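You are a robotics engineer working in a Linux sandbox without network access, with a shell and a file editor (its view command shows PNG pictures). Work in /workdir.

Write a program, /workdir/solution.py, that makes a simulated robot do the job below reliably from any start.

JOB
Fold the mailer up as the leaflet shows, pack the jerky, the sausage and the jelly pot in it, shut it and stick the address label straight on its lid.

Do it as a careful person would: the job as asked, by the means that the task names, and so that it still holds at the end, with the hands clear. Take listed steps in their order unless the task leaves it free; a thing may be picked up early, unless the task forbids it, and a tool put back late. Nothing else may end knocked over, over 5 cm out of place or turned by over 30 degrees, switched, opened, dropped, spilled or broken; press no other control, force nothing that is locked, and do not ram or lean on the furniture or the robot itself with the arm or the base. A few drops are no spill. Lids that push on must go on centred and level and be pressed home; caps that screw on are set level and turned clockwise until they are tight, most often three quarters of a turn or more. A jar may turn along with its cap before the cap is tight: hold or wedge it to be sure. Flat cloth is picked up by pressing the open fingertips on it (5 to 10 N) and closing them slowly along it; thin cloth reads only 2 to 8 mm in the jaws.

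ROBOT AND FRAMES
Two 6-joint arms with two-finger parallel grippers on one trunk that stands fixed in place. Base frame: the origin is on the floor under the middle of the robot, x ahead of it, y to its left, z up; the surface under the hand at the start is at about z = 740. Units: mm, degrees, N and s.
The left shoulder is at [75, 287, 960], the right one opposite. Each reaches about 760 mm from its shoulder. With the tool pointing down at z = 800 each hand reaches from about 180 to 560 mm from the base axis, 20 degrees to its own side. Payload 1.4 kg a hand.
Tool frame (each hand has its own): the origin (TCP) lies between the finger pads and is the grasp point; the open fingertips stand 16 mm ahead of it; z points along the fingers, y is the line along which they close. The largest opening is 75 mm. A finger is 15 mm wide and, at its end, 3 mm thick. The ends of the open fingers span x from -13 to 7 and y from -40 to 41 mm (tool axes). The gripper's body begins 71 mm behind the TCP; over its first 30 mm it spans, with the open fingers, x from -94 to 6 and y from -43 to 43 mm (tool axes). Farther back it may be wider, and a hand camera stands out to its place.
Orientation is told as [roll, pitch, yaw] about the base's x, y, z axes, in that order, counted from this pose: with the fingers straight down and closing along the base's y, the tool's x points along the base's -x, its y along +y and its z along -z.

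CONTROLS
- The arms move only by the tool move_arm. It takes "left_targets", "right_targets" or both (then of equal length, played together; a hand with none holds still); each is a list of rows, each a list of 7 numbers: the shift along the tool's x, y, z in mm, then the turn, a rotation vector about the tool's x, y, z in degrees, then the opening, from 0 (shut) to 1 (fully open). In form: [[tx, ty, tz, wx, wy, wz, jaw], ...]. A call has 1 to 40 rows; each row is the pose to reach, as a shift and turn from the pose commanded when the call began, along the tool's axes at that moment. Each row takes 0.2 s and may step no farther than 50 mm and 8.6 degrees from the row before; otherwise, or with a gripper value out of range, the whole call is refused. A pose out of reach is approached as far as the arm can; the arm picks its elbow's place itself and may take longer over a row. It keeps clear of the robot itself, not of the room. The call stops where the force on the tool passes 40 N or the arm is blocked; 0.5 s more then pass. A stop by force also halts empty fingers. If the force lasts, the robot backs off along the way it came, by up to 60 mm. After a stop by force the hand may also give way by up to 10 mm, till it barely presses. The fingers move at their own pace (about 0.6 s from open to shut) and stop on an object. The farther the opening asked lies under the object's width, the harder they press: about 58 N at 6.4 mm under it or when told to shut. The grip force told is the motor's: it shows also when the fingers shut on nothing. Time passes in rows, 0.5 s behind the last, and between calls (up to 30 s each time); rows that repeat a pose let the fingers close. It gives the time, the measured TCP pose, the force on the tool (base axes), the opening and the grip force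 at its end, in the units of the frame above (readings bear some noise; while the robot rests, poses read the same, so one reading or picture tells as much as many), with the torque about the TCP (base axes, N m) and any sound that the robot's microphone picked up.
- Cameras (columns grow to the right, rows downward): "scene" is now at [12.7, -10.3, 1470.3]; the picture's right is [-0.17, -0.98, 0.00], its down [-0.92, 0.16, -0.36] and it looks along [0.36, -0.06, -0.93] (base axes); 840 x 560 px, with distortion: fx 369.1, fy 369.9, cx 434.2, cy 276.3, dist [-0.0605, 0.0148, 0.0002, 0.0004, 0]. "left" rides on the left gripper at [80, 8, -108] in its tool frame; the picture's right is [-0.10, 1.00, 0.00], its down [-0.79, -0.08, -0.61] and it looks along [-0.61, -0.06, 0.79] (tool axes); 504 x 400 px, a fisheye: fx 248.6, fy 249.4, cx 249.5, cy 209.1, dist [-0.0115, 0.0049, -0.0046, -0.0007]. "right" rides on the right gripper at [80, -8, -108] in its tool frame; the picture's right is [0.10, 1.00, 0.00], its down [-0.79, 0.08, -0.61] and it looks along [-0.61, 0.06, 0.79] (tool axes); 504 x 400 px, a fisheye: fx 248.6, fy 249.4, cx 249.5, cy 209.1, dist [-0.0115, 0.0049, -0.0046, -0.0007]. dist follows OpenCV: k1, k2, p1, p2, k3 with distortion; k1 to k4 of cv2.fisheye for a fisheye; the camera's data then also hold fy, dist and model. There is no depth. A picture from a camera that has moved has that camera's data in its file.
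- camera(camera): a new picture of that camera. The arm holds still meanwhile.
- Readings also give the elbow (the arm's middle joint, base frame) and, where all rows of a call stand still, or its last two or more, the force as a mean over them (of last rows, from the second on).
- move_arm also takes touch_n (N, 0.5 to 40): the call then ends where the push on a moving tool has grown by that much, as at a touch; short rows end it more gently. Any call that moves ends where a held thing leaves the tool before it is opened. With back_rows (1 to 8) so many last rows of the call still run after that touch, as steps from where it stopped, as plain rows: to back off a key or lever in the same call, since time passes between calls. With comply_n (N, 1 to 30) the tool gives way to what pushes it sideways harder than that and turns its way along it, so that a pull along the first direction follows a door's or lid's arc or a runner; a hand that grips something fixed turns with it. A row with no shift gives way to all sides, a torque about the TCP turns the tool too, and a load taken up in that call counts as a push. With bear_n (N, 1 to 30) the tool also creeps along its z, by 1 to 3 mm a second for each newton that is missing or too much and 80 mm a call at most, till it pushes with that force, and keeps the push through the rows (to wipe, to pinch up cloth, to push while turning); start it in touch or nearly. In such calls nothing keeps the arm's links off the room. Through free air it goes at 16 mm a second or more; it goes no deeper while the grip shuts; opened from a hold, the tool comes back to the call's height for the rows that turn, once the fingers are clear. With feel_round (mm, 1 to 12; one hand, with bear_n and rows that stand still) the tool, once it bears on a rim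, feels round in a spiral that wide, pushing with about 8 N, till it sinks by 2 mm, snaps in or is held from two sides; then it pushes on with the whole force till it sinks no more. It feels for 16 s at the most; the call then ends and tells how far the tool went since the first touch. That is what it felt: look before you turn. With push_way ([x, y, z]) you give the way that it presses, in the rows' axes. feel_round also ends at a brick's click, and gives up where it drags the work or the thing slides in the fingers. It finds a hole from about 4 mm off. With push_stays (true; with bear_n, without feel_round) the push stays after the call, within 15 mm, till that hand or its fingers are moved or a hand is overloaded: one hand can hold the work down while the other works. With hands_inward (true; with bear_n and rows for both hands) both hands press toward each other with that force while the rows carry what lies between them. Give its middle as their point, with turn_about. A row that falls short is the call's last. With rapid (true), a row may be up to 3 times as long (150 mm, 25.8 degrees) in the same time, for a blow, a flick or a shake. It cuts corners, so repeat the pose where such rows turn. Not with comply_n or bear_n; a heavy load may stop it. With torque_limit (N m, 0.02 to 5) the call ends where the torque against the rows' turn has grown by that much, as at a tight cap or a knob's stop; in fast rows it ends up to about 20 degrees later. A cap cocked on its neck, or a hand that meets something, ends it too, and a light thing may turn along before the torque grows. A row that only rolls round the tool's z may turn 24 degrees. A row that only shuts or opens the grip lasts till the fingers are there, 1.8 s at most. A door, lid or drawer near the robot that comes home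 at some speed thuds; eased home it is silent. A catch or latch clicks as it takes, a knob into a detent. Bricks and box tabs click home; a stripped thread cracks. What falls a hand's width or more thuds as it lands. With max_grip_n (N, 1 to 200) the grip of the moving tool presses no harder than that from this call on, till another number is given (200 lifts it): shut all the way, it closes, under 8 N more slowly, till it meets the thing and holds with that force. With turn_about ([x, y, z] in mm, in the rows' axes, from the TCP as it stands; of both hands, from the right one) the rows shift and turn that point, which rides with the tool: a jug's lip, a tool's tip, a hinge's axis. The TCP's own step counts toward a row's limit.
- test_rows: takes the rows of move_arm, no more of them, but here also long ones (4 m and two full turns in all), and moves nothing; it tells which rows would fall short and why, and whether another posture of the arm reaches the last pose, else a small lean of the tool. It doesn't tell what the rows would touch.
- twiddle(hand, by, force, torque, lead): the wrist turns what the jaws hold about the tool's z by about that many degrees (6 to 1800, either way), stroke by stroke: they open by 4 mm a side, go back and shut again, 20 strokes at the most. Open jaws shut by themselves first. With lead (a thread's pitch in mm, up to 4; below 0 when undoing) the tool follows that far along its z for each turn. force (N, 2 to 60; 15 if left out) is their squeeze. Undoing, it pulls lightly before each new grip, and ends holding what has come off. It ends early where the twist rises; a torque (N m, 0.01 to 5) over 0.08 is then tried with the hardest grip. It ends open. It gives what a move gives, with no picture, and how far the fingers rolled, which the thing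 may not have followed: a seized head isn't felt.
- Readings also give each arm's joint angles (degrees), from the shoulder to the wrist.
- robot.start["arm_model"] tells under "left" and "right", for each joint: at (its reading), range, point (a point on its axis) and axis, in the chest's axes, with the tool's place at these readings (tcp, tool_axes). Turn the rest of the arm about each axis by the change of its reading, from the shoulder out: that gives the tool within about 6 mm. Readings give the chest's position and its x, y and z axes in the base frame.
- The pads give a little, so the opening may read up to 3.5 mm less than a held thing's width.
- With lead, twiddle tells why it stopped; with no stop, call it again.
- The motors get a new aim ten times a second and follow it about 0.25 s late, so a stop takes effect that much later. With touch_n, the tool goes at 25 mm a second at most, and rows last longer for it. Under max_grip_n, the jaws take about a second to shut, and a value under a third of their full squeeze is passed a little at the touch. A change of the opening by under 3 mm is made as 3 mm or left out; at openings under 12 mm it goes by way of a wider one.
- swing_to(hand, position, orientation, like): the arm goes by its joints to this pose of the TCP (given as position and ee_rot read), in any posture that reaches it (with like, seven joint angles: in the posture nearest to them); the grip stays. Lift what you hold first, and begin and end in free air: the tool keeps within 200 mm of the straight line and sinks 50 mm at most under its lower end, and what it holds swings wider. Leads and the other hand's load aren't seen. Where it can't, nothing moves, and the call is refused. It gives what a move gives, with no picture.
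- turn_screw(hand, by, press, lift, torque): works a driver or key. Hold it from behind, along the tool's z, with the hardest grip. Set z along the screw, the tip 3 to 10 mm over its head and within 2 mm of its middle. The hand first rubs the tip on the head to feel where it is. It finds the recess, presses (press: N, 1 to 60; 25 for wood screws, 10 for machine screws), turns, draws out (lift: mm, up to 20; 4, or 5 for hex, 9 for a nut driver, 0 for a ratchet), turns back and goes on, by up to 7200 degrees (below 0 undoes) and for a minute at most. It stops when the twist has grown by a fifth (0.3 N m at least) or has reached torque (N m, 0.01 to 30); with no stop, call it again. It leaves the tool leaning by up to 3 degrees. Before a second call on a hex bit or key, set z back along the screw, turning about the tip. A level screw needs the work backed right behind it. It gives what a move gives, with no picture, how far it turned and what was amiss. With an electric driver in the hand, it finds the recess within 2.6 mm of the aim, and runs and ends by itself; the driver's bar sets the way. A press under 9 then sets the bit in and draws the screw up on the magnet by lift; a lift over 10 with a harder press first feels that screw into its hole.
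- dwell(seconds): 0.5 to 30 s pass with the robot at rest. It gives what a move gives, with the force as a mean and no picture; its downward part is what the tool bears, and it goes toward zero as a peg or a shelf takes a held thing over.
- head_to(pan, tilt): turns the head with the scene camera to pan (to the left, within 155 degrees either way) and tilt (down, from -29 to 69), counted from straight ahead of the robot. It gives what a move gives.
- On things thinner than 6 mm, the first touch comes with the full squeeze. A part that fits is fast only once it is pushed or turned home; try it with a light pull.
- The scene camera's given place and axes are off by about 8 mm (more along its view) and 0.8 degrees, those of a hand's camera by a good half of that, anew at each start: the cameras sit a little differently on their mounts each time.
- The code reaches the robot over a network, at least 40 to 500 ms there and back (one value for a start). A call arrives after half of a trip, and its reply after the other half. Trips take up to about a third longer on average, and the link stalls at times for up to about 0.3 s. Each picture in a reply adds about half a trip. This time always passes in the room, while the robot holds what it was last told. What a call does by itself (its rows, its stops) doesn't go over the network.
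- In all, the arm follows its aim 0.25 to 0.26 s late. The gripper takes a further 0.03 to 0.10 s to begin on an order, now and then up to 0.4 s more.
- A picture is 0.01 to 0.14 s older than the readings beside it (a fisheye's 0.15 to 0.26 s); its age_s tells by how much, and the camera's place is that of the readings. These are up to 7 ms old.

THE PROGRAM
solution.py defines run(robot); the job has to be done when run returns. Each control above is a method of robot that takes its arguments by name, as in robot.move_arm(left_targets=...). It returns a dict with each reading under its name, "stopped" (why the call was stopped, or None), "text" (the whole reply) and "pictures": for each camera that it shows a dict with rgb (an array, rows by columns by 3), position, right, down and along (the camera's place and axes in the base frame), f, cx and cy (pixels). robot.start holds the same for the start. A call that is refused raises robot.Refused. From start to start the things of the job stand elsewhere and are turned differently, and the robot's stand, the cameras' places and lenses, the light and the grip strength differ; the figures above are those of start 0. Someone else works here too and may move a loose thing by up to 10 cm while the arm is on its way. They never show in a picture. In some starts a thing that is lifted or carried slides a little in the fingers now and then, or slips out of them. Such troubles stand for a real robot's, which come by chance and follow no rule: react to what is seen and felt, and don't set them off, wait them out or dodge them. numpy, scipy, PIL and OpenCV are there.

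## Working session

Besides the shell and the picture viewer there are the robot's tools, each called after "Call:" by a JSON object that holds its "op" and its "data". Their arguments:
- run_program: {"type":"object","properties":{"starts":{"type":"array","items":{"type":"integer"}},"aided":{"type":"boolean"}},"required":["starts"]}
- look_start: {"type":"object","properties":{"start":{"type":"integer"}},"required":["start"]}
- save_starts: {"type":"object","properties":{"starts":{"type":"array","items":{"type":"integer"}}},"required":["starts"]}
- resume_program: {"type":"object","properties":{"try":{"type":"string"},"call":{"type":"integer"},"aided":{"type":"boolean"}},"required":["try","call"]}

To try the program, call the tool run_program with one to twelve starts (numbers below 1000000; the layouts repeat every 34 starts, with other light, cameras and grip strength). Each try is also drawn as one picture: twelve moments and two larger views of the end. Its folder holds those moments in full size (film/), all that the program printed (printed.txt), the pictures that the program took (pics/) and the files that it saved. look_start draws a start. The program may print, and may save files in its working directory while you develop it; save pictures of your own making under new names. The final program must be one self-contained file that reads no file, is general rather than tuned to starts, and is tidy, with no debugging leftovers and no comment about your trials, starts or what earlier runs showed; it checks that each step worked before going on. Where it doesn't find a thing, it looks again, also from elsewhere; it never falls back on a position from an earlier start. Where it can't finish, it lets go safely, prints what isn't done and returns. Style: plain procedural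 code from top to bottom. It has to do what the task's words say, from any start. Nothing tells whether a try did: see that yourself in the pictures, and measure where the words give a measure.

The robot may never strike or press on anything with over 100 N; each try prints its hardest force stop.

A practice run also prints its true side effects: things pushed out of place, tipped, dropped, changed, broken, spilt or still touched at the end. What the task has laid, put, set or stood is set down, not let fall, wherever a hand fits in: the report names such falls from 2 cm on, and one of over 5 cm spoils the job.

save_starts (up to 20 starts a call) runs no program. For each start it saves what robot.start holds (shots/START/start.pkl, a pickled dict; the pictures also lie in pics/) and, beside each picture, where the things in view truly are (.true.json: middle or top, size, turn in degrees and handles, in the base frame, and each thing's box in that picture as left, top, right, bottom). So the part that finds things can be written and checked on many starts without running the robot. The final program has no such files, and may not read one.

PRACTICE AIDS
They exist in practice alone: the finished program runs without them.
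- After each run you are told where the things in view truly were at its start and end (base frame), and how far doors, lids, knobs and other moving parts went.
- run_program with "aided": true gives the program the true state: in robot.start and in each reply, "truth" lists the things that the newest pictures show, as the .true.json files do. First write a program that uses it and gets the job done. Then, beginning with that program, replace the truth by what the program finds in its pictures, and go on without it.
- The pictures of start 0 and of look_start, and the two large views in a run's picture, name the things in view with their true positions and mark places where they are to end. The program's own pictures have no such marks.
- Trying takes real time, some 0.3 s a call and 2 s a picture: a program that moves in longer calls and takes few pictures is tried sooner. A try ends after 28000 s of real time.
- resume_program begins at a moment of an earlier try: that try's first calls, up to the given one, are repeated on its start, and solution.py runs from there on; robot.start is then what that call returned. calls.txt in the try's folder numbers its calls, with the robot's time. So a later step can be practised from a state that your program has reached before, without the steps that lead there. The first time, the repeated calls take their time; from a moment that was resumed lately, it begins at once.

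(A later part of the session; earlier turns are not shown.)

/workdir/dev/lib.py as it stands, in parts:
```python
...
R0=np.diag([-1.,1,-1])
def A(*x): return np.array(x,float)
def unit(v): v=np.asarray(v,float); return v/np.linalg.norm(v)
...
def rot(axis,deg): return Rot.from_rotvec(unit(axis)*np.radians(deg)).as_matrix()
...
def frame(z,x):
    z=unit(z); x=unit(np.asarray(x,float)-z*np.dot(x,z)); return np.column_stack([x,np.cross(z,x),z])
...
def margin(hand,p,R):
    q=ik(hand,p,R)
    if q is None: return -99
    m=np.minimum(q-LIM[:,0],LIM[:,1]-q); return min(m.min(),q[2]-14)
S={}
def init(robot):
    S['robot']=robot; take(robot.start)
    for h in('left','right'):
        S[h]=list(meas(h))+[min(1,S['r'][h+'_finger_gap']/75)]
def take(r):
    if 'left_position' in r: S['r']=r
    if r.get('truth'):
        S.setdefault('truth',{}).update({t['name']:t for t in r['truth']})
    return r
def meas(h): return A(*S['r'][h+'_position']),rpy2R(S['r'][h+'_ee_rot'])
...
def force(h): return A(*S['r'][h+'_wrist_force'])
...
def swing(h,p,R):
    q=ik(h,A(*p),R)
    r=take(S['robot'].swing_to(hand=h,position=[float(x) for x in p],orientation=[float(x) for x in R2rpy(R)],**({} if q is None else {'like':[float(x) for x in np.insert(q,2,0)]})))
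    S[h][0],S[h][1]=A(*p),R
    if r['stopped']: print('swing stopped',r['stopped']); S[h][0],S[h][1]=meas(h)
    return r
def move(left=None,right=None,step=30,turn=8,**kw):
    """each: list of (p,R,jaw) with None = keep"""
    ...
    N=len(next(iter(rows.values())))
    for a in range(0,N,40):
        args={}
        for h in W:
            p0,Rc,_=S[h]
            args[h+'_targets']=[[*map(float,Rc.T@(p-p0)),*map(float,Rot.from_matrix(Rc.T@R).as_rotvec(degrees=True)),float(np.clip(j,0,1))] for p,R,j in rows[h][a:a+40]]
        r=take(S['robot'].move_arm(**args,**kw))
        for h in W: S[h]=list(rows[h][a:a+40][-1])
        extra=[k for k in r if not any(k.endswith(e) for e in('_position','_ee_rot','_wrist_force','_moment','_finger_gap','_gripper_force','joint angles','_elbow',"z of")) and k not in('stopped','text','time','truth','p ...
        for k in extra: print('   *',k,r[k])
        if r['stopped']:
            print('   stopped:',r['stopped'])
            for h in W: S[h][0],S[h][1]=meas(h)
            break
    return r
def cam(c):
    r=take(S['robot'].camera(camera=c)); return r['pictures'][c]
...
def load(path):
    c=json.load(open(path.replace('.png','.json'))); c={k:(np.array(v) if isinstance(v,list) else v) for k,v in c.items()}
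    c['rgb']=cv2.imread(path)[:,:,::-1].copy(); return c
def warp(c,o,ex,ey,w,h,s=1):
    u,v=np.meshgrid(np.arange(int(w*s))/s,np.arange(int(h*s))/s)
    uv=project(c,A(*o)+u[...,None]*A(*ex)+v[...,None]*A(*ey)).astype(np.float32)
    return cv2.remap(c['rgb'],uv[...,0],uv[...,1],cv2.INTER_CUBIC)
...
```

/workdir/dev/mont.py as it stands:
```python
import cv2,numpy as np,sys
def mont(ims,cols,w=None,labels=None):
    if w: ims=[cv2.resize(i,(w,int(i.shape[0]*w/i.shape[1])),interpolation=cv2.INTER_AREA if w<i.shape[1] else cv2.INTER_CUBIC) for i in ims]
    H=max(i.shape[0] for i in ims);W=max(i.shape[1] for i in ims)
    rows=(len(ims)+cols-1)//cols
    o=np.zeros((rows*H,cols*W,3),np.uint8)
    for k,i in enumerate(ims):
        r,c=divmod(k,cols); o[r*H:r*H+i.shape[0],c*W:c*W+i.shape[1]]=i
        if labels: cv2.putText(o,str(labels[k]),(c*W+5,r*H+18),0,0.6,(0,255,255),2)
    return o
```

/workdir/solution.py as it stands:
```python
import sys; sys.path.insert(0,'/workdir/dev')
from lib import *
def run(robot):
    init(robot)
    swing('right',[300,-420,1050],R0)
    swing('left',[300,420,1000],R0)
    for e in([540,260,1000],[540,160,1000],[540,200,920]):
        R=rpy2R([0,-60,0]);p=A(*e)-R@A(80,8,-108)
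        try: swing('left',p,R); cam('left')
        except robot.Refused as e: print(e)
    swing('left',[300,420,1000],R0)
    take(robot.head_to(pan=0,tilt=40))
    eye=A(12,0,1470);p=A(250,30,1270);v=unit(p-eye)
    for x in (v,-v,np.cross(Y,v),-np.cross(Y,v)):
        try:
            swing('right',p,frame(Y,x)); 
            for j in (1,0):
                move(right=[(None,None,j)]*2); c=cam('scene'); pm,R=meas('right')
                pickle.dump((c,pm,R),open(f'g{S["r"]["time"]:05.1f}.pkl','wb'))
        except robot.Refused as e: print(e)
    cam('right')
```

Call:
{"op": "run_program", "data": {"starts": [4]}}

```text
start 4: the program crashed; ended at 0 s after 1 calls; force stops 0; side effects: none; picture: runs/006_start4/film.png
truly, at the start (base frame, mm): mailer middle [367.0, 103.0, 741.0], turned -165.0 degrees; jerky middle [301.0, 339.0, 750.0], turned 35.0 degrees; mailer inside top [368.0, 99.0, 743.0], turned -165.0 degrees; sausage middle [457.0, 437.0, 758.0], turned 39.0 degrees; jelly pot middle [333.0, 439.0, 759.0], turned 72.0 degrees; address label middle [386.0, -324.0, 815.0], turned -109.0 degrees; label feeder middle [425.0, -337.0, 777.0], turned -109.0 degrees; mailer front wall middle [343.0, 195.0, 741.0], turned to 0.0 degrees (shut 90.0, open 0.0); mailer left front ear middle [465.0, 226.0, 741.0], turned to -0.0 degrees (shut 90.0, open 0.0); mailer right front ear middle [223.0, 163.0, 741.0], turned to -0.0 degrees (shut 90.0, open 0.0); mailer tuck flap middle [438.0, -169.0, 741.0], turned to -0.0 degrees (shut 90.0, open 0.0); mailer right lid wing middle [304.0, -111.0, 741.0], turned to 0.0 degrees (shut 90.0, open 0.0); mailer left outer wall middle [499.0, 137.0, 741.0], turned to 0.0 degrees (shut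 90.0, open 0.0); mailer right outer wall middle [236.0, 69.0, 741.0], turned to -0.0 degrees (shut 90.0, open 0.0); mailer left wall top middle [535.0, 146.0, 741.0], turned to 0.0 degrees (shut 90.0, open 0.0); mailer right wall top middle [200.0, 59.0, 741.0], turned to -0.0 degrees (shut 90.0, open 0.0)
truly, at the end (base frame, mm): mailer middle [367.0, 103.0, 741.0], turned -165.0 degrees; jerky middle [301.0, 339.0, 750.0], turned 35.0 degrees; mailer inside top [368.0, 99.0, 743.0], turned -165.0 degrees; sausage middle [457.0, 437.0, 758.0], turned 39.0 degrees; jelly pot middle [333.0, 439.0, 759.0], turned 72.0 degrees; address label middle [386.0, -324.0, 815.0], turned -109.0 degrees; label feeder middle [425.0, -337.0, 777.0], turned -109.0 degrees; mailer front wall middle [343.0, 195.0, 741.0], turned to 0.0 degrees (shut 90.0, open 0.0); mailer left front ear middle [465.0, 226.0, 741.0], turned to -0.0 degrees (shut 90.0, open 0.0); mailer right front ear middle [223.0, 163.0, 741.0], turned to -0.0 degrees (shut 90.0, open 0.0); mailer tuck flap middle [438.0, -169.0, 741.0], turned to -0.0 degrees (shut 90.0, open 0.0); mailer right lid wing middle [304.0, -111.0, 741.0], turned to 0.0 degrees (shut 90.0, open 0.0); mailer left outer wall middle [499.0, 137.0, 741.0], turned to 0.0 degrees (shut 90.0, open 0.0); mailer right outer wall middle [236.0, 69.0, 741.0], turned to -0.0 degrees (shut 90.0, open 0.0); mailer left wall top middle [535.0, 146.0, 741.0], turned to 0.0 degrees (shut 90.0, open 0.0); mailer right wall top middle [200.0, 59.0, 741.0], turned to -0.0 degrees (shut 90.0, open 0.0)
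truly, parts that move: mailer front wall turns from 90 (shut) to 0 (open) degrees: 0 at the start, 0 to 0 on the way, 0 at the end; mailer left front ear turns from 90 (shut) to 0 (open) degrees: -0 at the start, -0 to -0 on the way, -0 at the end; mailer right front ear turns from 90 (shut) to 0 (open) degrees: -0 at the start, -0 to -0 on the way, -0 at the end; mailer tuck flap turns from 90 (shut) to 0 (open) degrees: -0 at the start, -0 to -0 on the way, -0 at the end; mailer right lid wing turns from 90 (shut) to 0 (open) degrees: 0 at the start, 0 to 0 on the way, 0 at the end; mailer left outer wall turns from 90 (shut) to 0 (open) degrees: 0 at the start, 0 to 0 on the way, 0 at the end; mailer right outer wall turns from 90 (shut) to 0 (open) degrees: -0 at the start, -0 to -0 on the way, -0 at the end; mailer left wall top turns from 90 (shut) to 0 (open) degrees: 0 at the start, 0 to 0 on the way, 0 at the end
Traceback (most recent call last):
  File "solution.py", line 5, in run
    swing('right',[300,-420,1050],R0)
    ~~~~~^^^^^^^^^^^^^^^^^^^^^^^^^^^^
  File "/workdir/dev/lib.py", line 56, in swing
    r=take(S['robot'].swing_to(hand=h,position=[float(x) for x in p],orientation=[float(x) for x in R2rpy(R)],**({} if q is None else {'like':[float(x) for x in np.insert(q,2,0)]})))
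           ~~~~~~~~~~~~~~~~~~~^^^^^^^^^^^^^^^^^^^^^^^^^^^^^^^^^^^^^^^^^^^^^^^^^^^^^^^^^^^^^^^^^^^^^^^^^^^^^^^^^^^^^^^^^^^^^^^^^^^^^^^^^^^^^^^^^^^^^^^^^^^^^^^^^^^^^^^^^^^^^^^^^^^^^^^
Refused: it found no way there; nothing moved
```

```bash
cd /workdir; sed -i 's/-420,1050/-420,1000/' solution.py
```

```text
(no output)
```

Call:
{"op": "run_program", "data": {"starts": [4], "aided": true}}

```text
start 4: the program ran to its end; ended at 18 s after 23 calls; force stops 0; side effects: none; picture: runs/007_start4/film.png
truly, at the start (base frame, mm): mailer middle [367.0, 103.0, 741.0], turned -165.0 degrees; jerky middle [301.0, 339.0, 750.0], turned 35.0 degrees; mailer inside top [368.0, 99.0, 743.0], turned -165.0 degrees; sausage middle [457.0, 437.0, 758.0], turned 39.0 degrees; jelly pot middle [333.0, 439.0, 759.0], turned 72.0 degrees; address label middle [386.0, -324.0, 815.0], turned -109.0 degrees; label feeder middle [425.0, -337.0, 777.0], turned -109.0 degrees; mailer front wall middle [343.0, 195.0, 741.0], turned to 0.0 degrees (shut 90.0, open 0.0); mailer left front ear middle [465.0, 226.0, 741.0], turned to -0.0 degrees (shut 90.0, open 0.0); mailer right front ear middle [223.0, 163.0, 741.0], turned to -0.0 degrees (shut 90.0, open 0.0); mailer tuck flap middle [438.0, -169.0, 741.0], turned to -0.0 degrees (shut 90.0, open 0.0); mailer right lid wing middle [304.0, -111.0, 741.0], turned to 0.0 degrees (shut 90.0, open 0.0); mailer left outer wall middle [499.0, 137.0, 741.0], turned to 0.0 degrees (shut 90.0, open 0.0); mailer right outer wall middle [236.0, 69.0, 741.0], turned to -0.0 degrees (shut 90.0, open 0.0); mailer left wall top middle [535.0, 146.0, 741.0], turned to 0.0 degrees (shut 90.0, open 0.0); mailer right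 wall top middle [200.0, 59.0, 741.0], turned to -0.0 degrees (shut 90.0, open 0.0)
truly, at the end (base frame, mm): mailer middle [367.0, 103.0, 741.0], turned -165.0 degrees; jerky middle [301.0, 339.0, 750.0], turned 35.0 degrees; mailer inside top [368.0, 99.0, 743.0], turned -165.0 degrees; sausage middle [457.0, 437.0, 758.0], turned 39.0 degrees; jelly pot middle [333.0, 439.0, 759.0], turned 72.0 degrees; address label middle [386.0, -324.0, 815.0], turned -109.0 degrees; mailer front wall middle [343.0, 195.0, 741.0], turned to 0.0 degrees (shut 90.0, open 0.0); mailer left front ear middle [465.0, 226.0, 741.0], turned to -0.0 degrees (shut 90.0, open 0.0); mailer right front ear middle [223.0, 163.0, 741.0], turned to -0.0 degrees (shut 90.0, open 0.0); mailer left outer wall middle [499.0, 137.0, 741.0], turned to 0.0 degrees (shut 90.0, open 0.0); mailer right outer wall middle [236.0, 69.0, 741.0], turned to -0.0 degrees (shut 90.0, open 0.0); mailer left wall top middle [535.0, 146.0, 741.0], turned to 0.0 degrees (shut 90.0, open 0.0)
truly, parts that move: mailer front wall turns from 90 (shut) to 0 (open) degrees: 0 at the start, 0 to 0 on the way, 0 at the end; mailer left front ear turns from 90 (shut) to 0 (open) degrees: -0 at the start, -0 to -0 on the way, -0 at the end; mailer right front ear turns from 90 (shut) to 0 (open) degrees: -0 at the start, -0 to -0 on the way, -0 at the end; mailer tuck flap turns from 90 (shut) to 0 (open) degrees: -0 at the start, -0 to -0 on the way, -0 at the end; mailer right lid wing turns from 90 (shut) to 0 (open) degrees: 0 at the start, 0 to 0 on the way, 0 at the end; mailer left outer wall turns from 90 (shut) to 0 (open) degrees: 0 at the start, 0 to 0 on the way, 0 at the end; mailer right outer wall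 turns from 90 (shut) to 0 (open) degrees: -0 at the start, -0 to -0 on the way, -0 at the end; mailer left wall top turns from 90 (shut) to 0 (open) degrees: 0 at the start, 0 to 0 on the way, 0 at the end
   * left_mean force [0.47, 0.11, 0.86]
   * right_mean force [0.09, -0.69, -1.56]
   * left_mean force [0.63, 0.31, 0.81]
   * right_mean force [0.46, 0.58, 0.47]
it found no way there; nothing moved
   * left_mean force [0.54, 0.14, 0.81]
   * right_mean force [-1.7, -0.82, -2.35]
   * left_mean force [0.76, 0.44, 0.68]
   * right_mean force [-0.99, -0.52, -1.54]
it found no way there; nothing moved
```

```bash
cd /workdir; cat > dev/t1.py <<'E'
import sys,glob;sys.path.insert(0,'/workdir/dev')
from lib import *
from mont import mont
d=sorted(glob.glob('/workdir/runs/*'))[-1]
ims=[]
for f in sorted(glob.glob(d+'/g*.pkl')):
    c,p,R=pickle.load(open(f,'rb'))
    v=R.T@unit(p-c['position'])
    a=R[:,1] if abs(v[0])>.7 else R[:,0]
    im=warp(c,p-R[:,2]*200-a*110,R[:,2],a,240,220,2.5)[:,:,::-1].copy()
    im=(255*(im/255.)**.6).astype(np.uint8)
    for k in range(0,241,20): cv2.line(im,(int(k*2.5),0),(int(k*2.5),550),(0,255,0) if k==200 else (90,90,0),1)
    for k in range(10,221,20): cv2.line(im,(0,int(k*2.5)),(600,int(k*2.5)),(0,255,0) if k==110 else (90,90,0),1)
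    ims.append(im)
cv2.imwrite('/workdir/dev/a.png',mont(ims,2))
fs=[f for f in sorted(glob.glob(d+'/pics/*left.png'))][1:]
cv2.imwrite('/workdir/dev/b.png',mont([cv2.imread(f)[::-1,::-1][150:].copy() for f in fs],1,1300))
E
python3 dev/t1.py
```

```text
(no output)
```

View /workdir/dev/a.png

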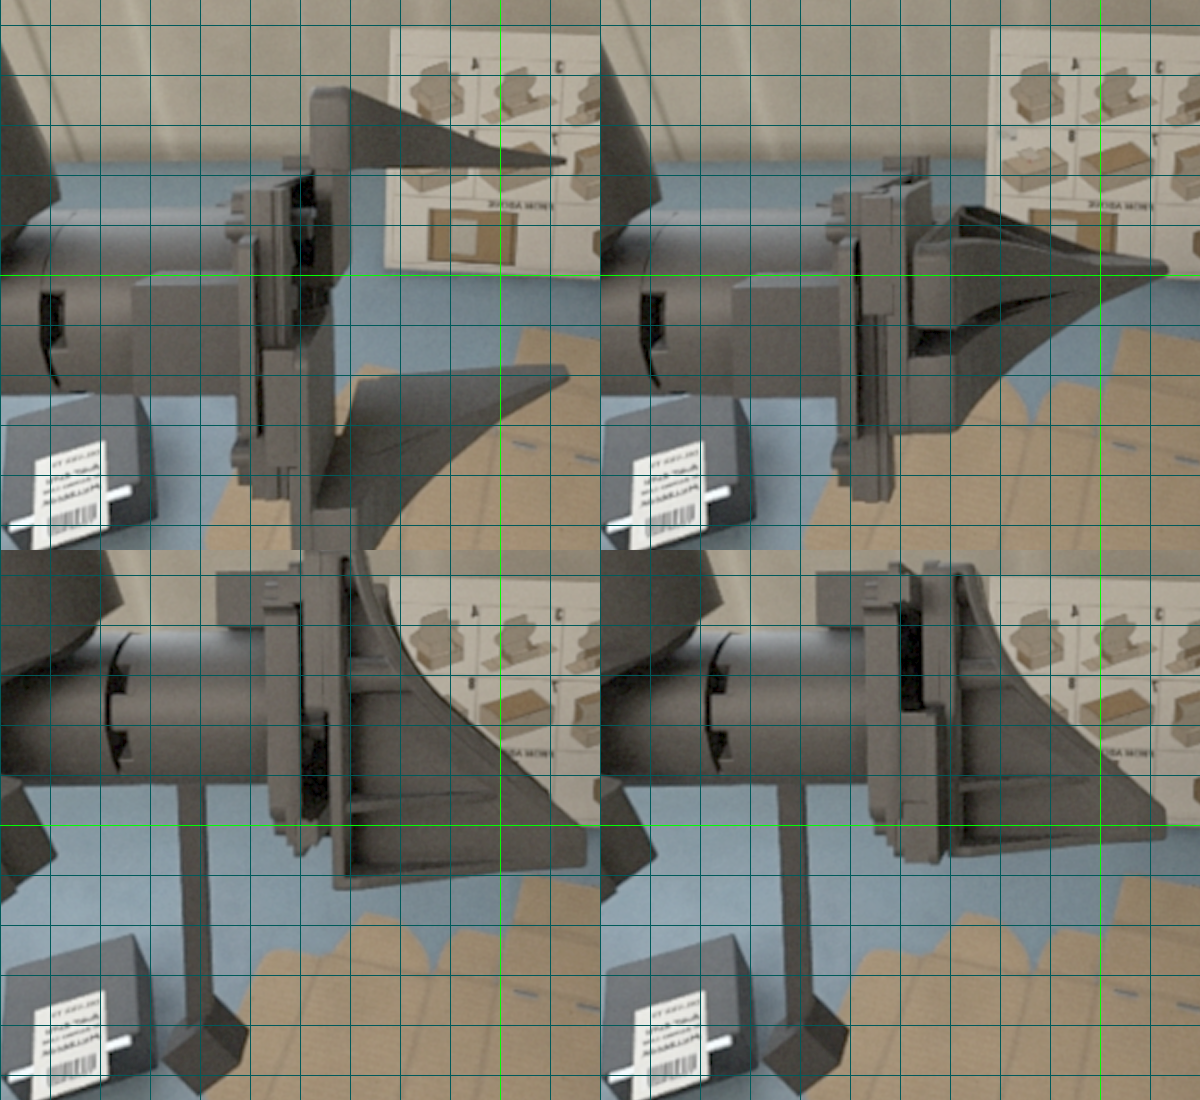

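View /workdir/dev/b.png

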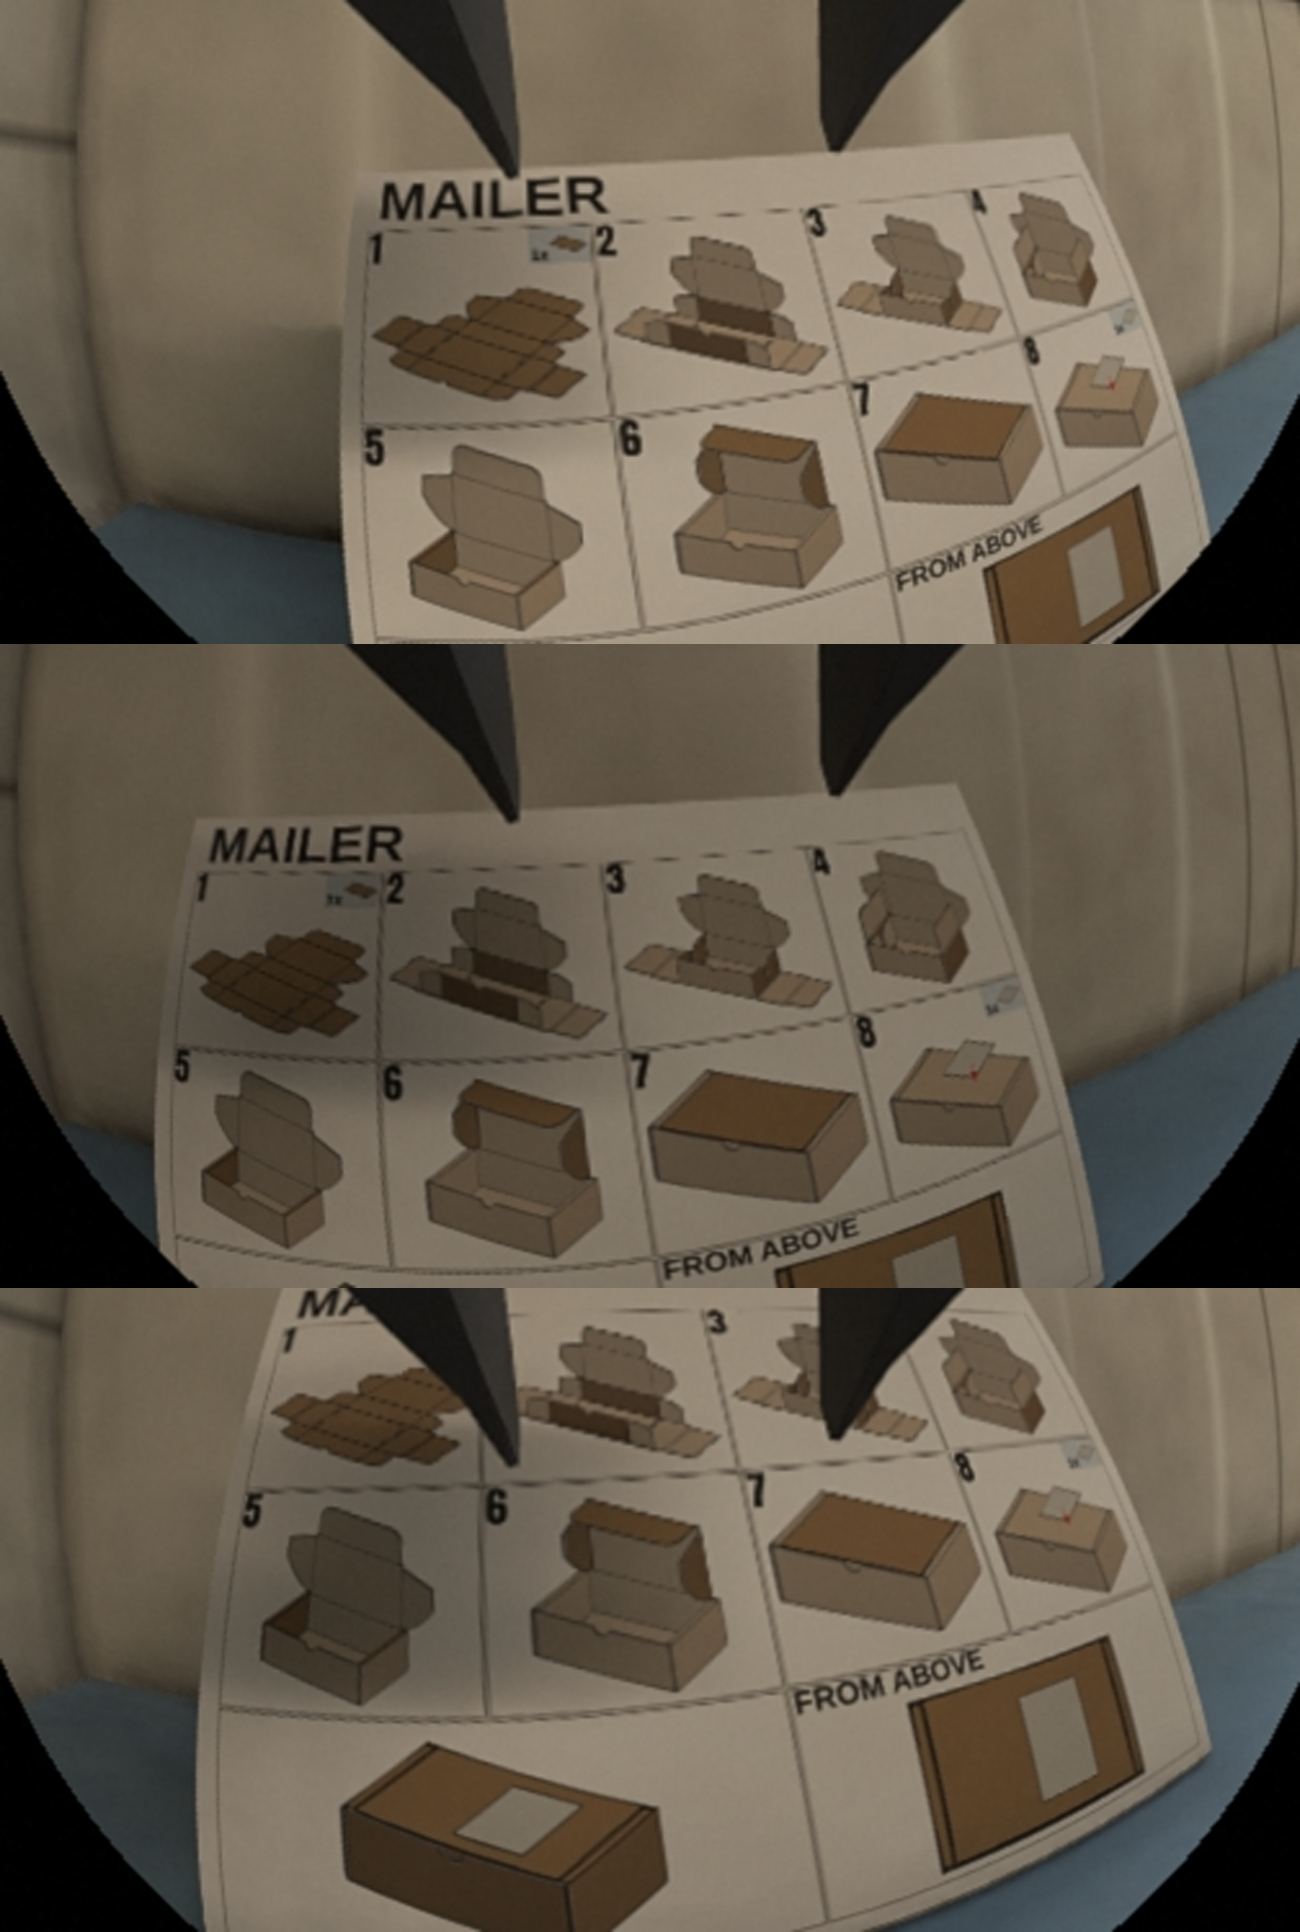

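```bash
cd /workdir
cat >> dev/lib.py <<'E'
def setM():
    m=S['truth']['mailer']; S['MR']=rot(Z,m['yaw']); S['Mo']=A(*m['centre'][:2],740)
def M(x,y,z): return S['Mo']+S['MR']@A(x,y,z)
def Mv(x,y,z): return S['MR']@A(x,y,z)
def inM(p): return S['MR'].T@(A(*p)-S['Mo'])
def tip(p,R,jaw=None,y=0,x=0): return (A(*p)-R@A(x,y,16),R,jaw)
def mtip(h,y=0): p,R=meas(h); return inM(p+R@A(0,y,16))
SH={'front wall':'F','back wall':'B','left front ear':'lfe','right front ear':'rfe','left back ear':'lbe','right back ear':'rbe','left outer wall':'Lo','left wall top':'Lt','left inner wall':'Li','right outer wall':'Ro','right wall top':'Rt','right inner wall':'Ri','lid':'lid','left lid wing':'lw','right lid wing':'rw','tuck flap':'tf'}
def state(tag=''):
    T={t['name']:t for t in S['r'].get('truth') or []}
    m=T.get('mailer')
    print(f"[{S['r']['time']:.1f}] {tag}:",(f"M{m['centre']} y{m['yaw']:.0f} t{m['tilt']}" if m else ''),' '.join(f"{s}={T['mailer '+n]['now']:.0f}" for n,s in SH.items() if 'mailer '+n in T and abs(T['mailer '+n]['now'])>.6))
def dwell(s=.5): return take(S['robot'].dwell(seconds=s))
E
sed -i "s/if k not in/if k not in/; s/'_gripper_force','joint angles'/'_gripper_force','mean force','joint angles'/" dev/lib.py
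cat > solution.py <<'E'
import sys; sys.path.insert(0,'/workdir/dev')
from lib import *
def run(robot):
    init(robot)
    swing('right',[300,-400,1000],R0)
    swing('left',[300,400,1000],R0)
    take(robot.head_to(pan=0,tilt=62))
    cam('scene'); setM(); print(len(S['truth']))
    Rr=frame(Mv(-.4,0,-1),Mv(-1,0,0)); 
    Rr=frame(Mv(-.5,0,-1),Mv(0,-1,0)); 
    swing('right',*tip(M(60,30,60),Rr)[:2]); move(right=tip(M(60,30,20),Rr,0))
    for z in range(12,-22,-4):
        move(right=tip(M(60,30,z),Rr)); print(z,mtip('right'),force('right'))
    Rl=frame(Mv(0,.7,-1),Mv(-1,0,0)); print(margin('left',*tip(M(-40,-150,0),Rl)[:2]))
    sy=np.sign(-Rl[2,1]); yl=sy*12
    swing('left',*tip(M(-40,-150,60),Rl,y=yl)[:2]); move(left=tip(M(-40,-150,15),Rl,.32,y=yl))
    for z in range(8,-10,-4):
        move(left=tip(M(-40,-150,z),Rl,y=yl)); print(z,mtip('left',yl),force('left'))
    cam('left')
    for y in range(-145,-112,5):
        move(left=tip(M(-40,y,-5),Rl,y=yl),step=3); print(y,mtip('left',yl),force('left')); state()
    cam('left')
    for z in range(0,30,5):
        move(left=tip(M(-40,-115,z),Rl,y=yl),step=3); print(z,mtip('left',yl),force('left')); state()
    cam('left');cam('scene')
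E
```

```text
(no output)
```

Call:
{"op": "run_program", "data": {"starts": [17], "aided": true}}

```text
start 17: the program ran to its end; ended at 38 s after 39 calls; force stops 0; side effects: parcel box is still touched; picture: runs/008_start17/film.png
truly, at the start (base frame, mm): mailer middle [416.0, -15.0, 741.0], turned -80.0 degrees; jerky middle [565.0, 290.0, 750.0], turned 145.0 degrees; mailer inside top [420.0, -14.0, 743.0], turned -80.0 degrees; sausage middle [371.0, 314.0, 758.0], turned -15.0 degrees; jelly pot middle [398.0, 399.0, 759.0], turned -57.0 degrees; address label middle [595.0, -261.0, 815.0], turned -126.0 degrees; mailer left inner wall middle [381.0, 193.0, 741.0], turned to 0.0 degrees (shut 90.0, open 0.0); mailer left wall top middle [387.0, 156.0, 741.0], turned to 0.0 degrees (shut 90.0, open 0.0); mailer left outer wall middle [393.0, 119.0, 741.0], turned to 0.0 degrees (shut 90.0, open 0.0); mailer left front ear middle [302.0, 93.0, 741.0], turned to -0.0 degrees (shut 90.0, open 0.0); mailer left back ear middle [488.0, 124.0, 741.0], turned to 0.0 degrees (shut 90.0, open 0.0); mailer front wall middle [322.0, -31.0, 741.0], turned to 0.0 degrees (shut 90.0, open 0.0); mailer right inner wall middle [451.0, -222.0, 741.0], turned to 0.0 degrees (shut 90.0, open 0.0); mailer right front ear middle [343.0, -154.0, 741.0], turned to -0.0 degrees (shut 90.0, open 0.0); mailer left lid wing middle [585.0, 131.0, 741.0], turned to 0.0 degrees (shut 90.0, open 0.0); mailer right wall top middle [445.0, -186.0, 741.0], turned to 0.0 degrees (shut 90.0, open 0.0)
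truly, at the end (base frame, mm): mailer middle [416.0, -14.0, 741.0], turned -80.0 degrees; jerky middle [565.0, 290.0, 750.0], turned 145.0 degrees; mailer inside top [420.0, -14.0, 743.0], turned -80.0 degrees; sausage middle [371.0, 314.0, 758.0], turned -15.0 degrees; jelly pot middle [398.0, 399.0, 759.0], turned -57.0 degrees; address label middle [595.0, -261.0, 815.0], turned -126.0 degrees; mailer front wall middle [322.0, -30.0, 742.0], turned to -0.0 degrees (shut 90.0, open 0.0); mailer right outer wall middle [439.0, -148.0, 741.0], turned to 0.0 degrees (shut 90.0, open 0.0); mailer right back ear middle [530.0, -122.0, 742.0], turned to 0.0 degrees (shut 90.0, open 0.0); mailer back wall middle [511.0, 2.0, 741.0], turned to 0.0 degrees (shut 90.0, open 0.0); mailer left front ear middle [302.0, 93.0, 742.0], turned to 0.0 degrees (shut 90.0, open 0.0); mailer right wall top middle [445.0, -185.0, 742.0], turned to -0.0 degrees (shut 90.0, open 0.0); mailer right front ear middle [344.0, -154.0, 742.0], turned to 0.0 degrees (shut 90.0, open 0.0); mailer right inner wall middle [451.0, -222.0, 742.0], turned to -0.0 degrees (shut 90.0, open 0.0); mailer right lid wing middle [624.0, -96.0, 742.0], turned to 0.0 degrees (shut 90.0, open 0.0); mailer left outer wall middle [393.0, 119.0, 742.0], turned to -0.0 degrees (shut 90.0, open 0.0)
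truly, parts that move: mailer left inner wall turns from 90 (shut) to 0 (open) degrees: 0 at the start, 0 to 0 on the way, 0 at the end; mailer left wall top turns from 90 (shut) to 0 (open) degrees: 0 at the start, 0 to 0 on the way, 0 at the end; mailer left outer wall turns from 90 (shut) to 0 (open) degrees: 0 at the start, 0 to 0 on the way, -0 at the end; mailer left front ear turns from 90 (shut) to 0 (open) degrees: -0 at the start, -0 to -0 on the way, 0 at the end; mailer left back ear turns from 90 (shut) to 0 (open) degrees: 0 at the start, 0 to 0 on the way, 0 at the end; mailer front wall turns from 90 (shut) to 0 (open) degrees: 0 at the start, 0 to 0 on the way, -0 at the end; mailer right inner wall turns from 90 (shut) to 0 (open) degrees: 0 at the start, 0 to 0 on the way, -0 at the end; mailer right front ear turns from 90 (shut) to 0 (open) degrees: -0 at the start, -0 to -0 on the way, 0 at the end
19
12 [58.7 30.4 14.2] [-0.4  0.   1.5]
8 [59.  29.3  9.8] [-7.8 -2.3  1.3]
4 [59.6 30.7  7.1] [-0.2  0.9  1.1]
0 [59.1 31.2  5.7] [2.9 1.  1.8]
-4 [59.3 31.2  5.1] [-1.6 -0.5  3.2]
-8 [59.5 31.2  4.8] [-1.5 -0.5  5.1]
-12 [59.  31.2  4.6] [ 0.5 -0.8  5.6]
-16 [58.4 30.9  3.9] [-4.2 -2.3  7.3]
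-20 [57.9 30.7  3.7] [-3.9 -1.9  8.4]
53.247941343490396
8 [ -37.3 -151.5    9.6] [ 0.9 -0.3  3.4]
4 [ -39.1 -150.7    6.2] [0.5 1.  1.1]
0 [ -39.3 -150.     1.8] [-0.7 -1.9  3.5]
-4 [ -37.9 -149.5    0. ] [-0.7  0.5  4.2]
-8 [ -37.3 -150.2    0. ] [-0.5  1.8  3.2]
-145 [ -37.9 -145.5   -0.4] [-0.8  0.2  1.9]
[24.2] : M[416.0, -15.0, 741.0] y-80 t0 
-140 [ -38.5 -139.4   -0.5] [-0.1  0.6  1.5]
[25.3] : M[416.0, -15.0, 741.0] y-80 t0 
-135 [ -39.2 -134.8   -1. ] [-0.1 -0.1  0.1]
[26.4] : M[416.0, -15.0, 741.0] y-80 t0 
-130 [ -39.2 -133.4   -1.5] [-2.9  1.3  1. ]
[27.6] : M[416.0, -15.0, 741.0] y-80 t0 
-125 [ -39.1 -132.7   -1.5] [-4.  -0.3  2.8]
[28.6] : M[416.0, -15.0, 741.0] y-80 t0 
-120 [ -38.9 -132.4   -1.6] [-7.   0.   3.3]
[29.8] : M[416.0, -15.0, 741.0] y-80 t0 
-115 [ -39.  -132.3   -1.6] [-7.5  0.   4.5]
[30.9] : M[416.0, -15.0, 741.0] y-80 t0 
0 [ -39.1 -132.2   -1.3] [-6.7  0.6  2.9]
[32.2] : M[416.0, -15.0, 741.0] y-80 t0 
5 [ -43.5 -121.8    0.8] [-1.3 -1.8  1.2]
[33.3] : M[416.0, -15.0, 741.0] y-80 t0 
10 [ -40.6 -119.8    6.5] [ 1.6 -2.3 -2.1]
[34.5] : M[416.0, -15.0, 741.0] y-80 t0 
15 [ -40.3 -118.5   11. ] [-0.8  0.1 -0.4]
[35.5] : M[416.0, -15.0, 741.0] y-80 t0 
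20 [ -41.1 -118.8   14.9] [ 0.3  0.1 -0.6]
[36.7] : M[416.0, -15.0, 741.0] y-80 t0 
25 [ -39.6 -118.9   20.5] [ 1.5 -3.1 -2.8]
[37.8] : M[416.0, -14.0, 741.0] y-80 t0
```

```bash
cd /workdir; cat > dev/v.py <<'E'
#!/usr/bin/env python3
"""v.py [run] [-c cam] [-n last n] [-s start idx] [-w width] [-k cols] [--crop x0,y0,x1,y1 (scene)]"""
import sys,glob,argparse,os;sys.path.insert(0,'/workdir/dev')
from mont import *
a=argparse.ArgumentParser();a.add_argument('run',nargs='?');a.add_argument('-c',default='');a.add_argument('-n',type=int,default=6);a.add_argument('-w',type=int,default=600);a.add_argument('-k',type=int,default=3);a.add_argument('--crop',default='220,90,640,400');a.add_argument('-i');a.add_argument('-o',default='a');a.add_argument('-f',action='store_true')
a=a.parse_args()
ds=sorted(glob.glob('/workdir/runs/*'),key=lambda d:(int(os.path.basename(d).split('_')[0]),d))
d=[x for x in ds if os.path.basename(x).startswith(a.run)][-1] if a.run else ds[-1]
fs=sorted(glob.glob(d+('/film/*' if a.f else f'/pics/*{a.c}')+'.png'),key=lambda f:int(os.path.basename(f).split('_')[0]))
print(d,' '.join(os.path.basename(f)[:-4].replace('scene','s').replace('left','l').replace('right','r').replace('_','') for f in fs[-60:]))
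if a.i: ids=[int(x) for x in a.i.split(',')]; fs=[f for f in fs if int(os.path.basename(f).split('_')[0]) in ids]
else: fs=fs[-a.n:]
x0,y0,x1,y1=map(int,a.crop.split(','))
ims=[]
for f in fs:
    im=cv2.imread(f)
    im=im[y0:y1,x0:x1] if im.shape[1]>600 else im[::-1,::-1]
    g=np.log(.45)/np.log(np.clip(np.median(im)/255,.1,.8)); ims.append((255*(im/255.)**min(1,g)).astype(np.uint8))
cv2.imwrite(f'/workdir/dev/{a.o}.png',mont(ims,min(a.k,len(ims)),a.w,[os.path.basename(f)[:-4] for f in fs]))
E
chmod +x dev/v.py; dev/v.py -n 4 -k 2 -w 700
```

```text
/workdir/runs/008_start17 000s 000l 000r 004s 026l 036l 044l 045s
```

View /workdir/dev/a.png

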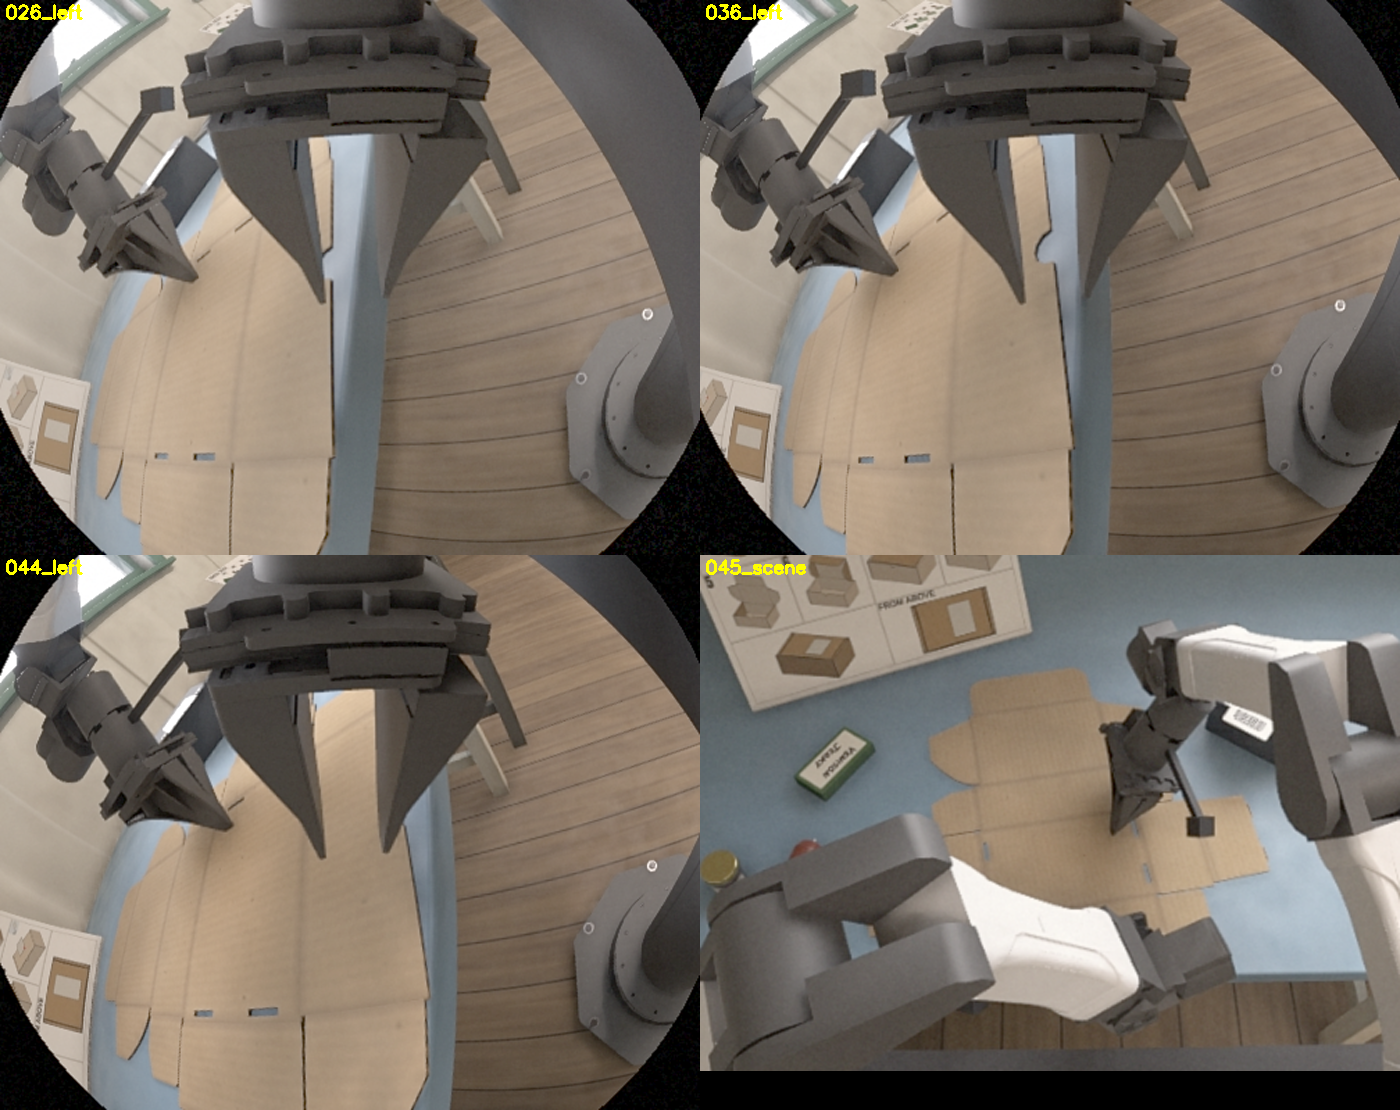

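```bash
cd /workdir; cat > solution.py <<'E'
import sys; sys.path.insert(0,'/workdir/dev')
from lib import *
def ang(n):
    for t in S['r'].get('truth') or []:
        if t['name']=='mailer '+n: return t['now']
def run(robot):
    init(robot)
    swing('right',[300,-400,1000],R0)
    swing('left',[300,400,1000],R0)
    take(robot.head_to(pan=0,tilt=62))
    cam('scene'); setM()
    Rr=frame(Mv(-.5,0,-1),Mv(0,-1,0)); 
    swing('right',*tip(M(60,30,60),Rr)[:2]); move(right=[tip(M(60,30,20),Rr,0),tip(M(60,30,-25),Rr,0)])
    first=True
    for tilt,mode,push in [(0,'pad',8),(15,'pad',8),(55,'pad',8),(65,'pad',12),(0,'edge',8),(25,'edge',8),(30,'slope',8),(-15,'pad',8)]:
        t=np.radians(tilt); z=Mv(np.sin(t),0,-np.cos(t))
        if mode=='pad': Rl=frame(z,Mv(0,-1,0)); yl=12*np.sign(-Rl[:,1]@Mv(np.cos(t),0,np.sin(t))); j=.32; xl=0
        elif mode=='edge': Rl=frame(z,Mv(1,0,0)); yl=0;j=0; xl=7
        else: Rl=frame(z,Mv(-1,0,0)); yl=0;j=0; xl=-6
        T=lambda x,z:tip(M(x,0,z),Rl,j,y=yl,x=xl)
        print('==',tilt,mode,push,margin('left',*T(-262,0)[:2]))
        try: swing('left',*T(-262,70)[:2])
        except robot.Refused: continue
        move(left=[T(-262,15),T(-262,-5)]); a=mtip('left',yl)
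        if first: cam('left'); first=False
        move(left=T(-246+push,-4),step=5); print(a,mtip('left',yl),force('left'))
        for zz in (2,7,14,25):
            move(left=T(-246+push+max(zz-7,0)*.3,zz),step=3); print('  ',zz,mtip('left',yl),ang('left outer wall'),ang('left wall top'),ang('left inner wall'))
        move(left=[T(-275,25),T(-275,70)]); state()
E
```

```text
(no output)
```

Call:
{"op": "run_program", "data": {"starts": [28], "aided": true}}

```text
start 28: the program crashed; ended at 6 s after 5 calls; force stops 0; side effects: none; picture: runs/009_start28/film.png
truly, at the start (base frame, mm): mailer middle [467.0, -41.0, 741.0], turned 94.0 degrees; jerky middle [257.0, 279.0, 750.0], turned 69.0 degrees; mailer inside top [463.0, -41.0, 743.0], turned 94.0 degrees; sausage middle [377.0, 320.0, 758.0], turned -63.0 degrees; jelly pot middle [552.0, 299.0, 759.0], turned -49.0 degrees; address label middle [485.0, -461.0, 815.0], turned -76.0 degrees; mailer left lid wing middle [284.0, -168.0, 741.0], turned to 0.0 degrees (shut 90.0, open 0.0); mailer lid middle [277.0, -52.0, 741.0], turned to -0.0 degrees (shut 90.0, open 0.0); mailer left back ear middle [380.0, -171.0, 741.0], turned to 0.0 degrees (shut 90.0, open 0.0); mailer back wall middle [371.0, -47.0, 741.0], turned to -0.0 degrees (shut 90.0, open 0.0); mailer right inner wall middle [454.0, 170.0, 741.0], turned to 0.0 degrees (shut 90.0, open 0.0); mailer right back ear middle [365.0, 78.0, 741.0], turned to 0.0 degrees (shut 90.0, open 0.0); mailer right wall top middle [456.0, 132.0, 741.0], turned to 0.0 degrees (shut 90.0, open 0.0); mailer tuck flap middle [187.0, -58.0, 741.0], turned to -0.0 degrees (shut 90.0, open 0.0); mailer right outer wall middle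 [459.0, 95.0, 741.0], turned to 0.0 degrees (shut 90.0, open 0.0); mailer right lid wing middle [269.0, 63.0, 741.0], turned to 0.0 degrees (shut 90.0, open 0.0)
truly, at the end (base frame, mm): mailer middle [467.0, -41.0, 741.0], turned 94.0 degrees; jerky middle [257.0, 279.0, 750.0], turned 69.0 degrees; mailer inside top [463.0, -41.0, 743.0], turned 94.0 degrees; sausage middle [377.0, 320.0, 758.0], turned -63.0 degrees; jelly pot middle [552.0, 299.0, 759.0], turned -49.0 degrees; address label middle [485.0, -461.0, 815.0], turned -76.0 degrees; label feeder middle [525.0, -451.0, 777.0], turned -76.0 degrees; mailer left inner wall middle [480.0, -251.0, 741.0], turned to 0.0 degrees (shut 90.0, open 0.0); mailer left lid wing middle [284.0, -168.0, 741.0], turned to 0.0 degrees (shut 90.0, open 0.0); mailer left back ear middle [380.0, -171.0, 741.0], turned to 0.0 degrees (shut 90.0, open 0.0); mailer left wall top middle [478.0, -214.0, 741.0], turned to 0.0 degrees (shut 90.0, open 0.0); mailer right inner wall middle [454.0, 170.0, 741.0], turned to 0.0 degrees (shut 90.0, open 0.0); mailer left outer wall middle [476.0, -176.0, 741.0], turned to 0.0 degrees (shut 90.0, open 0.0); mailer right wall top middle [456.0, 132.0, 741.0], turned to 0.0 degrees (shut 90.0, open 0.0); mailer right back ear middle [365.0, 78.0, 741.0], turned to 0.0 degrees (shut 90.0, open 0.0); mailer right lid wing middle [269.0, 63.0, 741.0], turned to 0.0 degrees (shut 90.0, open 0.0)
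truly, parts that move: mailer left lid wing turns from 90 (shut) to 0 (open) degrees: 0 at the start, 0 to 0 on the way, 0 at the end; mailer lid turns from 90 (shut) to 0 (open) degrees: -0 at the start, -0 to -0 on the way, -0 at the end; mailer left back ear turns from 90 (shut) to 0 (open) degrees: 0 at the start, 0 to 0 on the way, 0 at the end; mailer back wall turns from 90 (shut) to 0 (open) degrees: -0 at the start, -0 to -0 on the way, -0 at the end; mailer right inner wall turns from 90 (shut) to 0 (open) degrees: 0 at the start, 0 to 0 on the way, 0 at the end; mailer right back ear turns from 90 (shut) to 0 (open) degrees: 0 at the start, 0 to 0 on the way, 0 at the end; mailer right wall top turns from 90 (shut) to 0 (open) degrees: 0 at the start, 0 to 0 on the way, 0 at the end; mailer tuck flap turns from 90 (shut) to 0 (open) degrees: -0 at the start, -0 to -0 on the way, -0 at the end
Traceback (most recent call last):
  File "solution.py", line 13, in run
    swing('right',*tip(M(60,30,60),Rr)[:2]); move(right=[tip(M(60,30,20),Rr,0),tip(M(60,30,-25),Rr,0)])
    ~~~~~^^^^^^^^^^^^^^^^^^^^^^^^^^^^^^^^^^
  File "/workdir/dev/lib.py", line 56, in swing
    r=take(S['robot'].swing_to(hand=h,position=[float(x) for x in p],orientation=[float(x) for x in R2rpy(R)],**({} if q is None else {'like':[float(x) for x in np.insert(q,2,0)]})))
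           ~~~~~~~~~~~~~~~~~~~^^^^^^^^^^^^^^^^^^^^^^^^^^^^^^^^^^^^^^^^^^^^^^^^^^^^^^^^^^^^^^^^^^^^^^^^^^^^^^^^^^^^^^^^^^^^^^^^^^^^^^^^^^^^^^^^^^^^^^^^^^^^^^^^^^^^^^^^^^^^^^^^^^^^^^^
Refused: it found no way there; nothing moved
```

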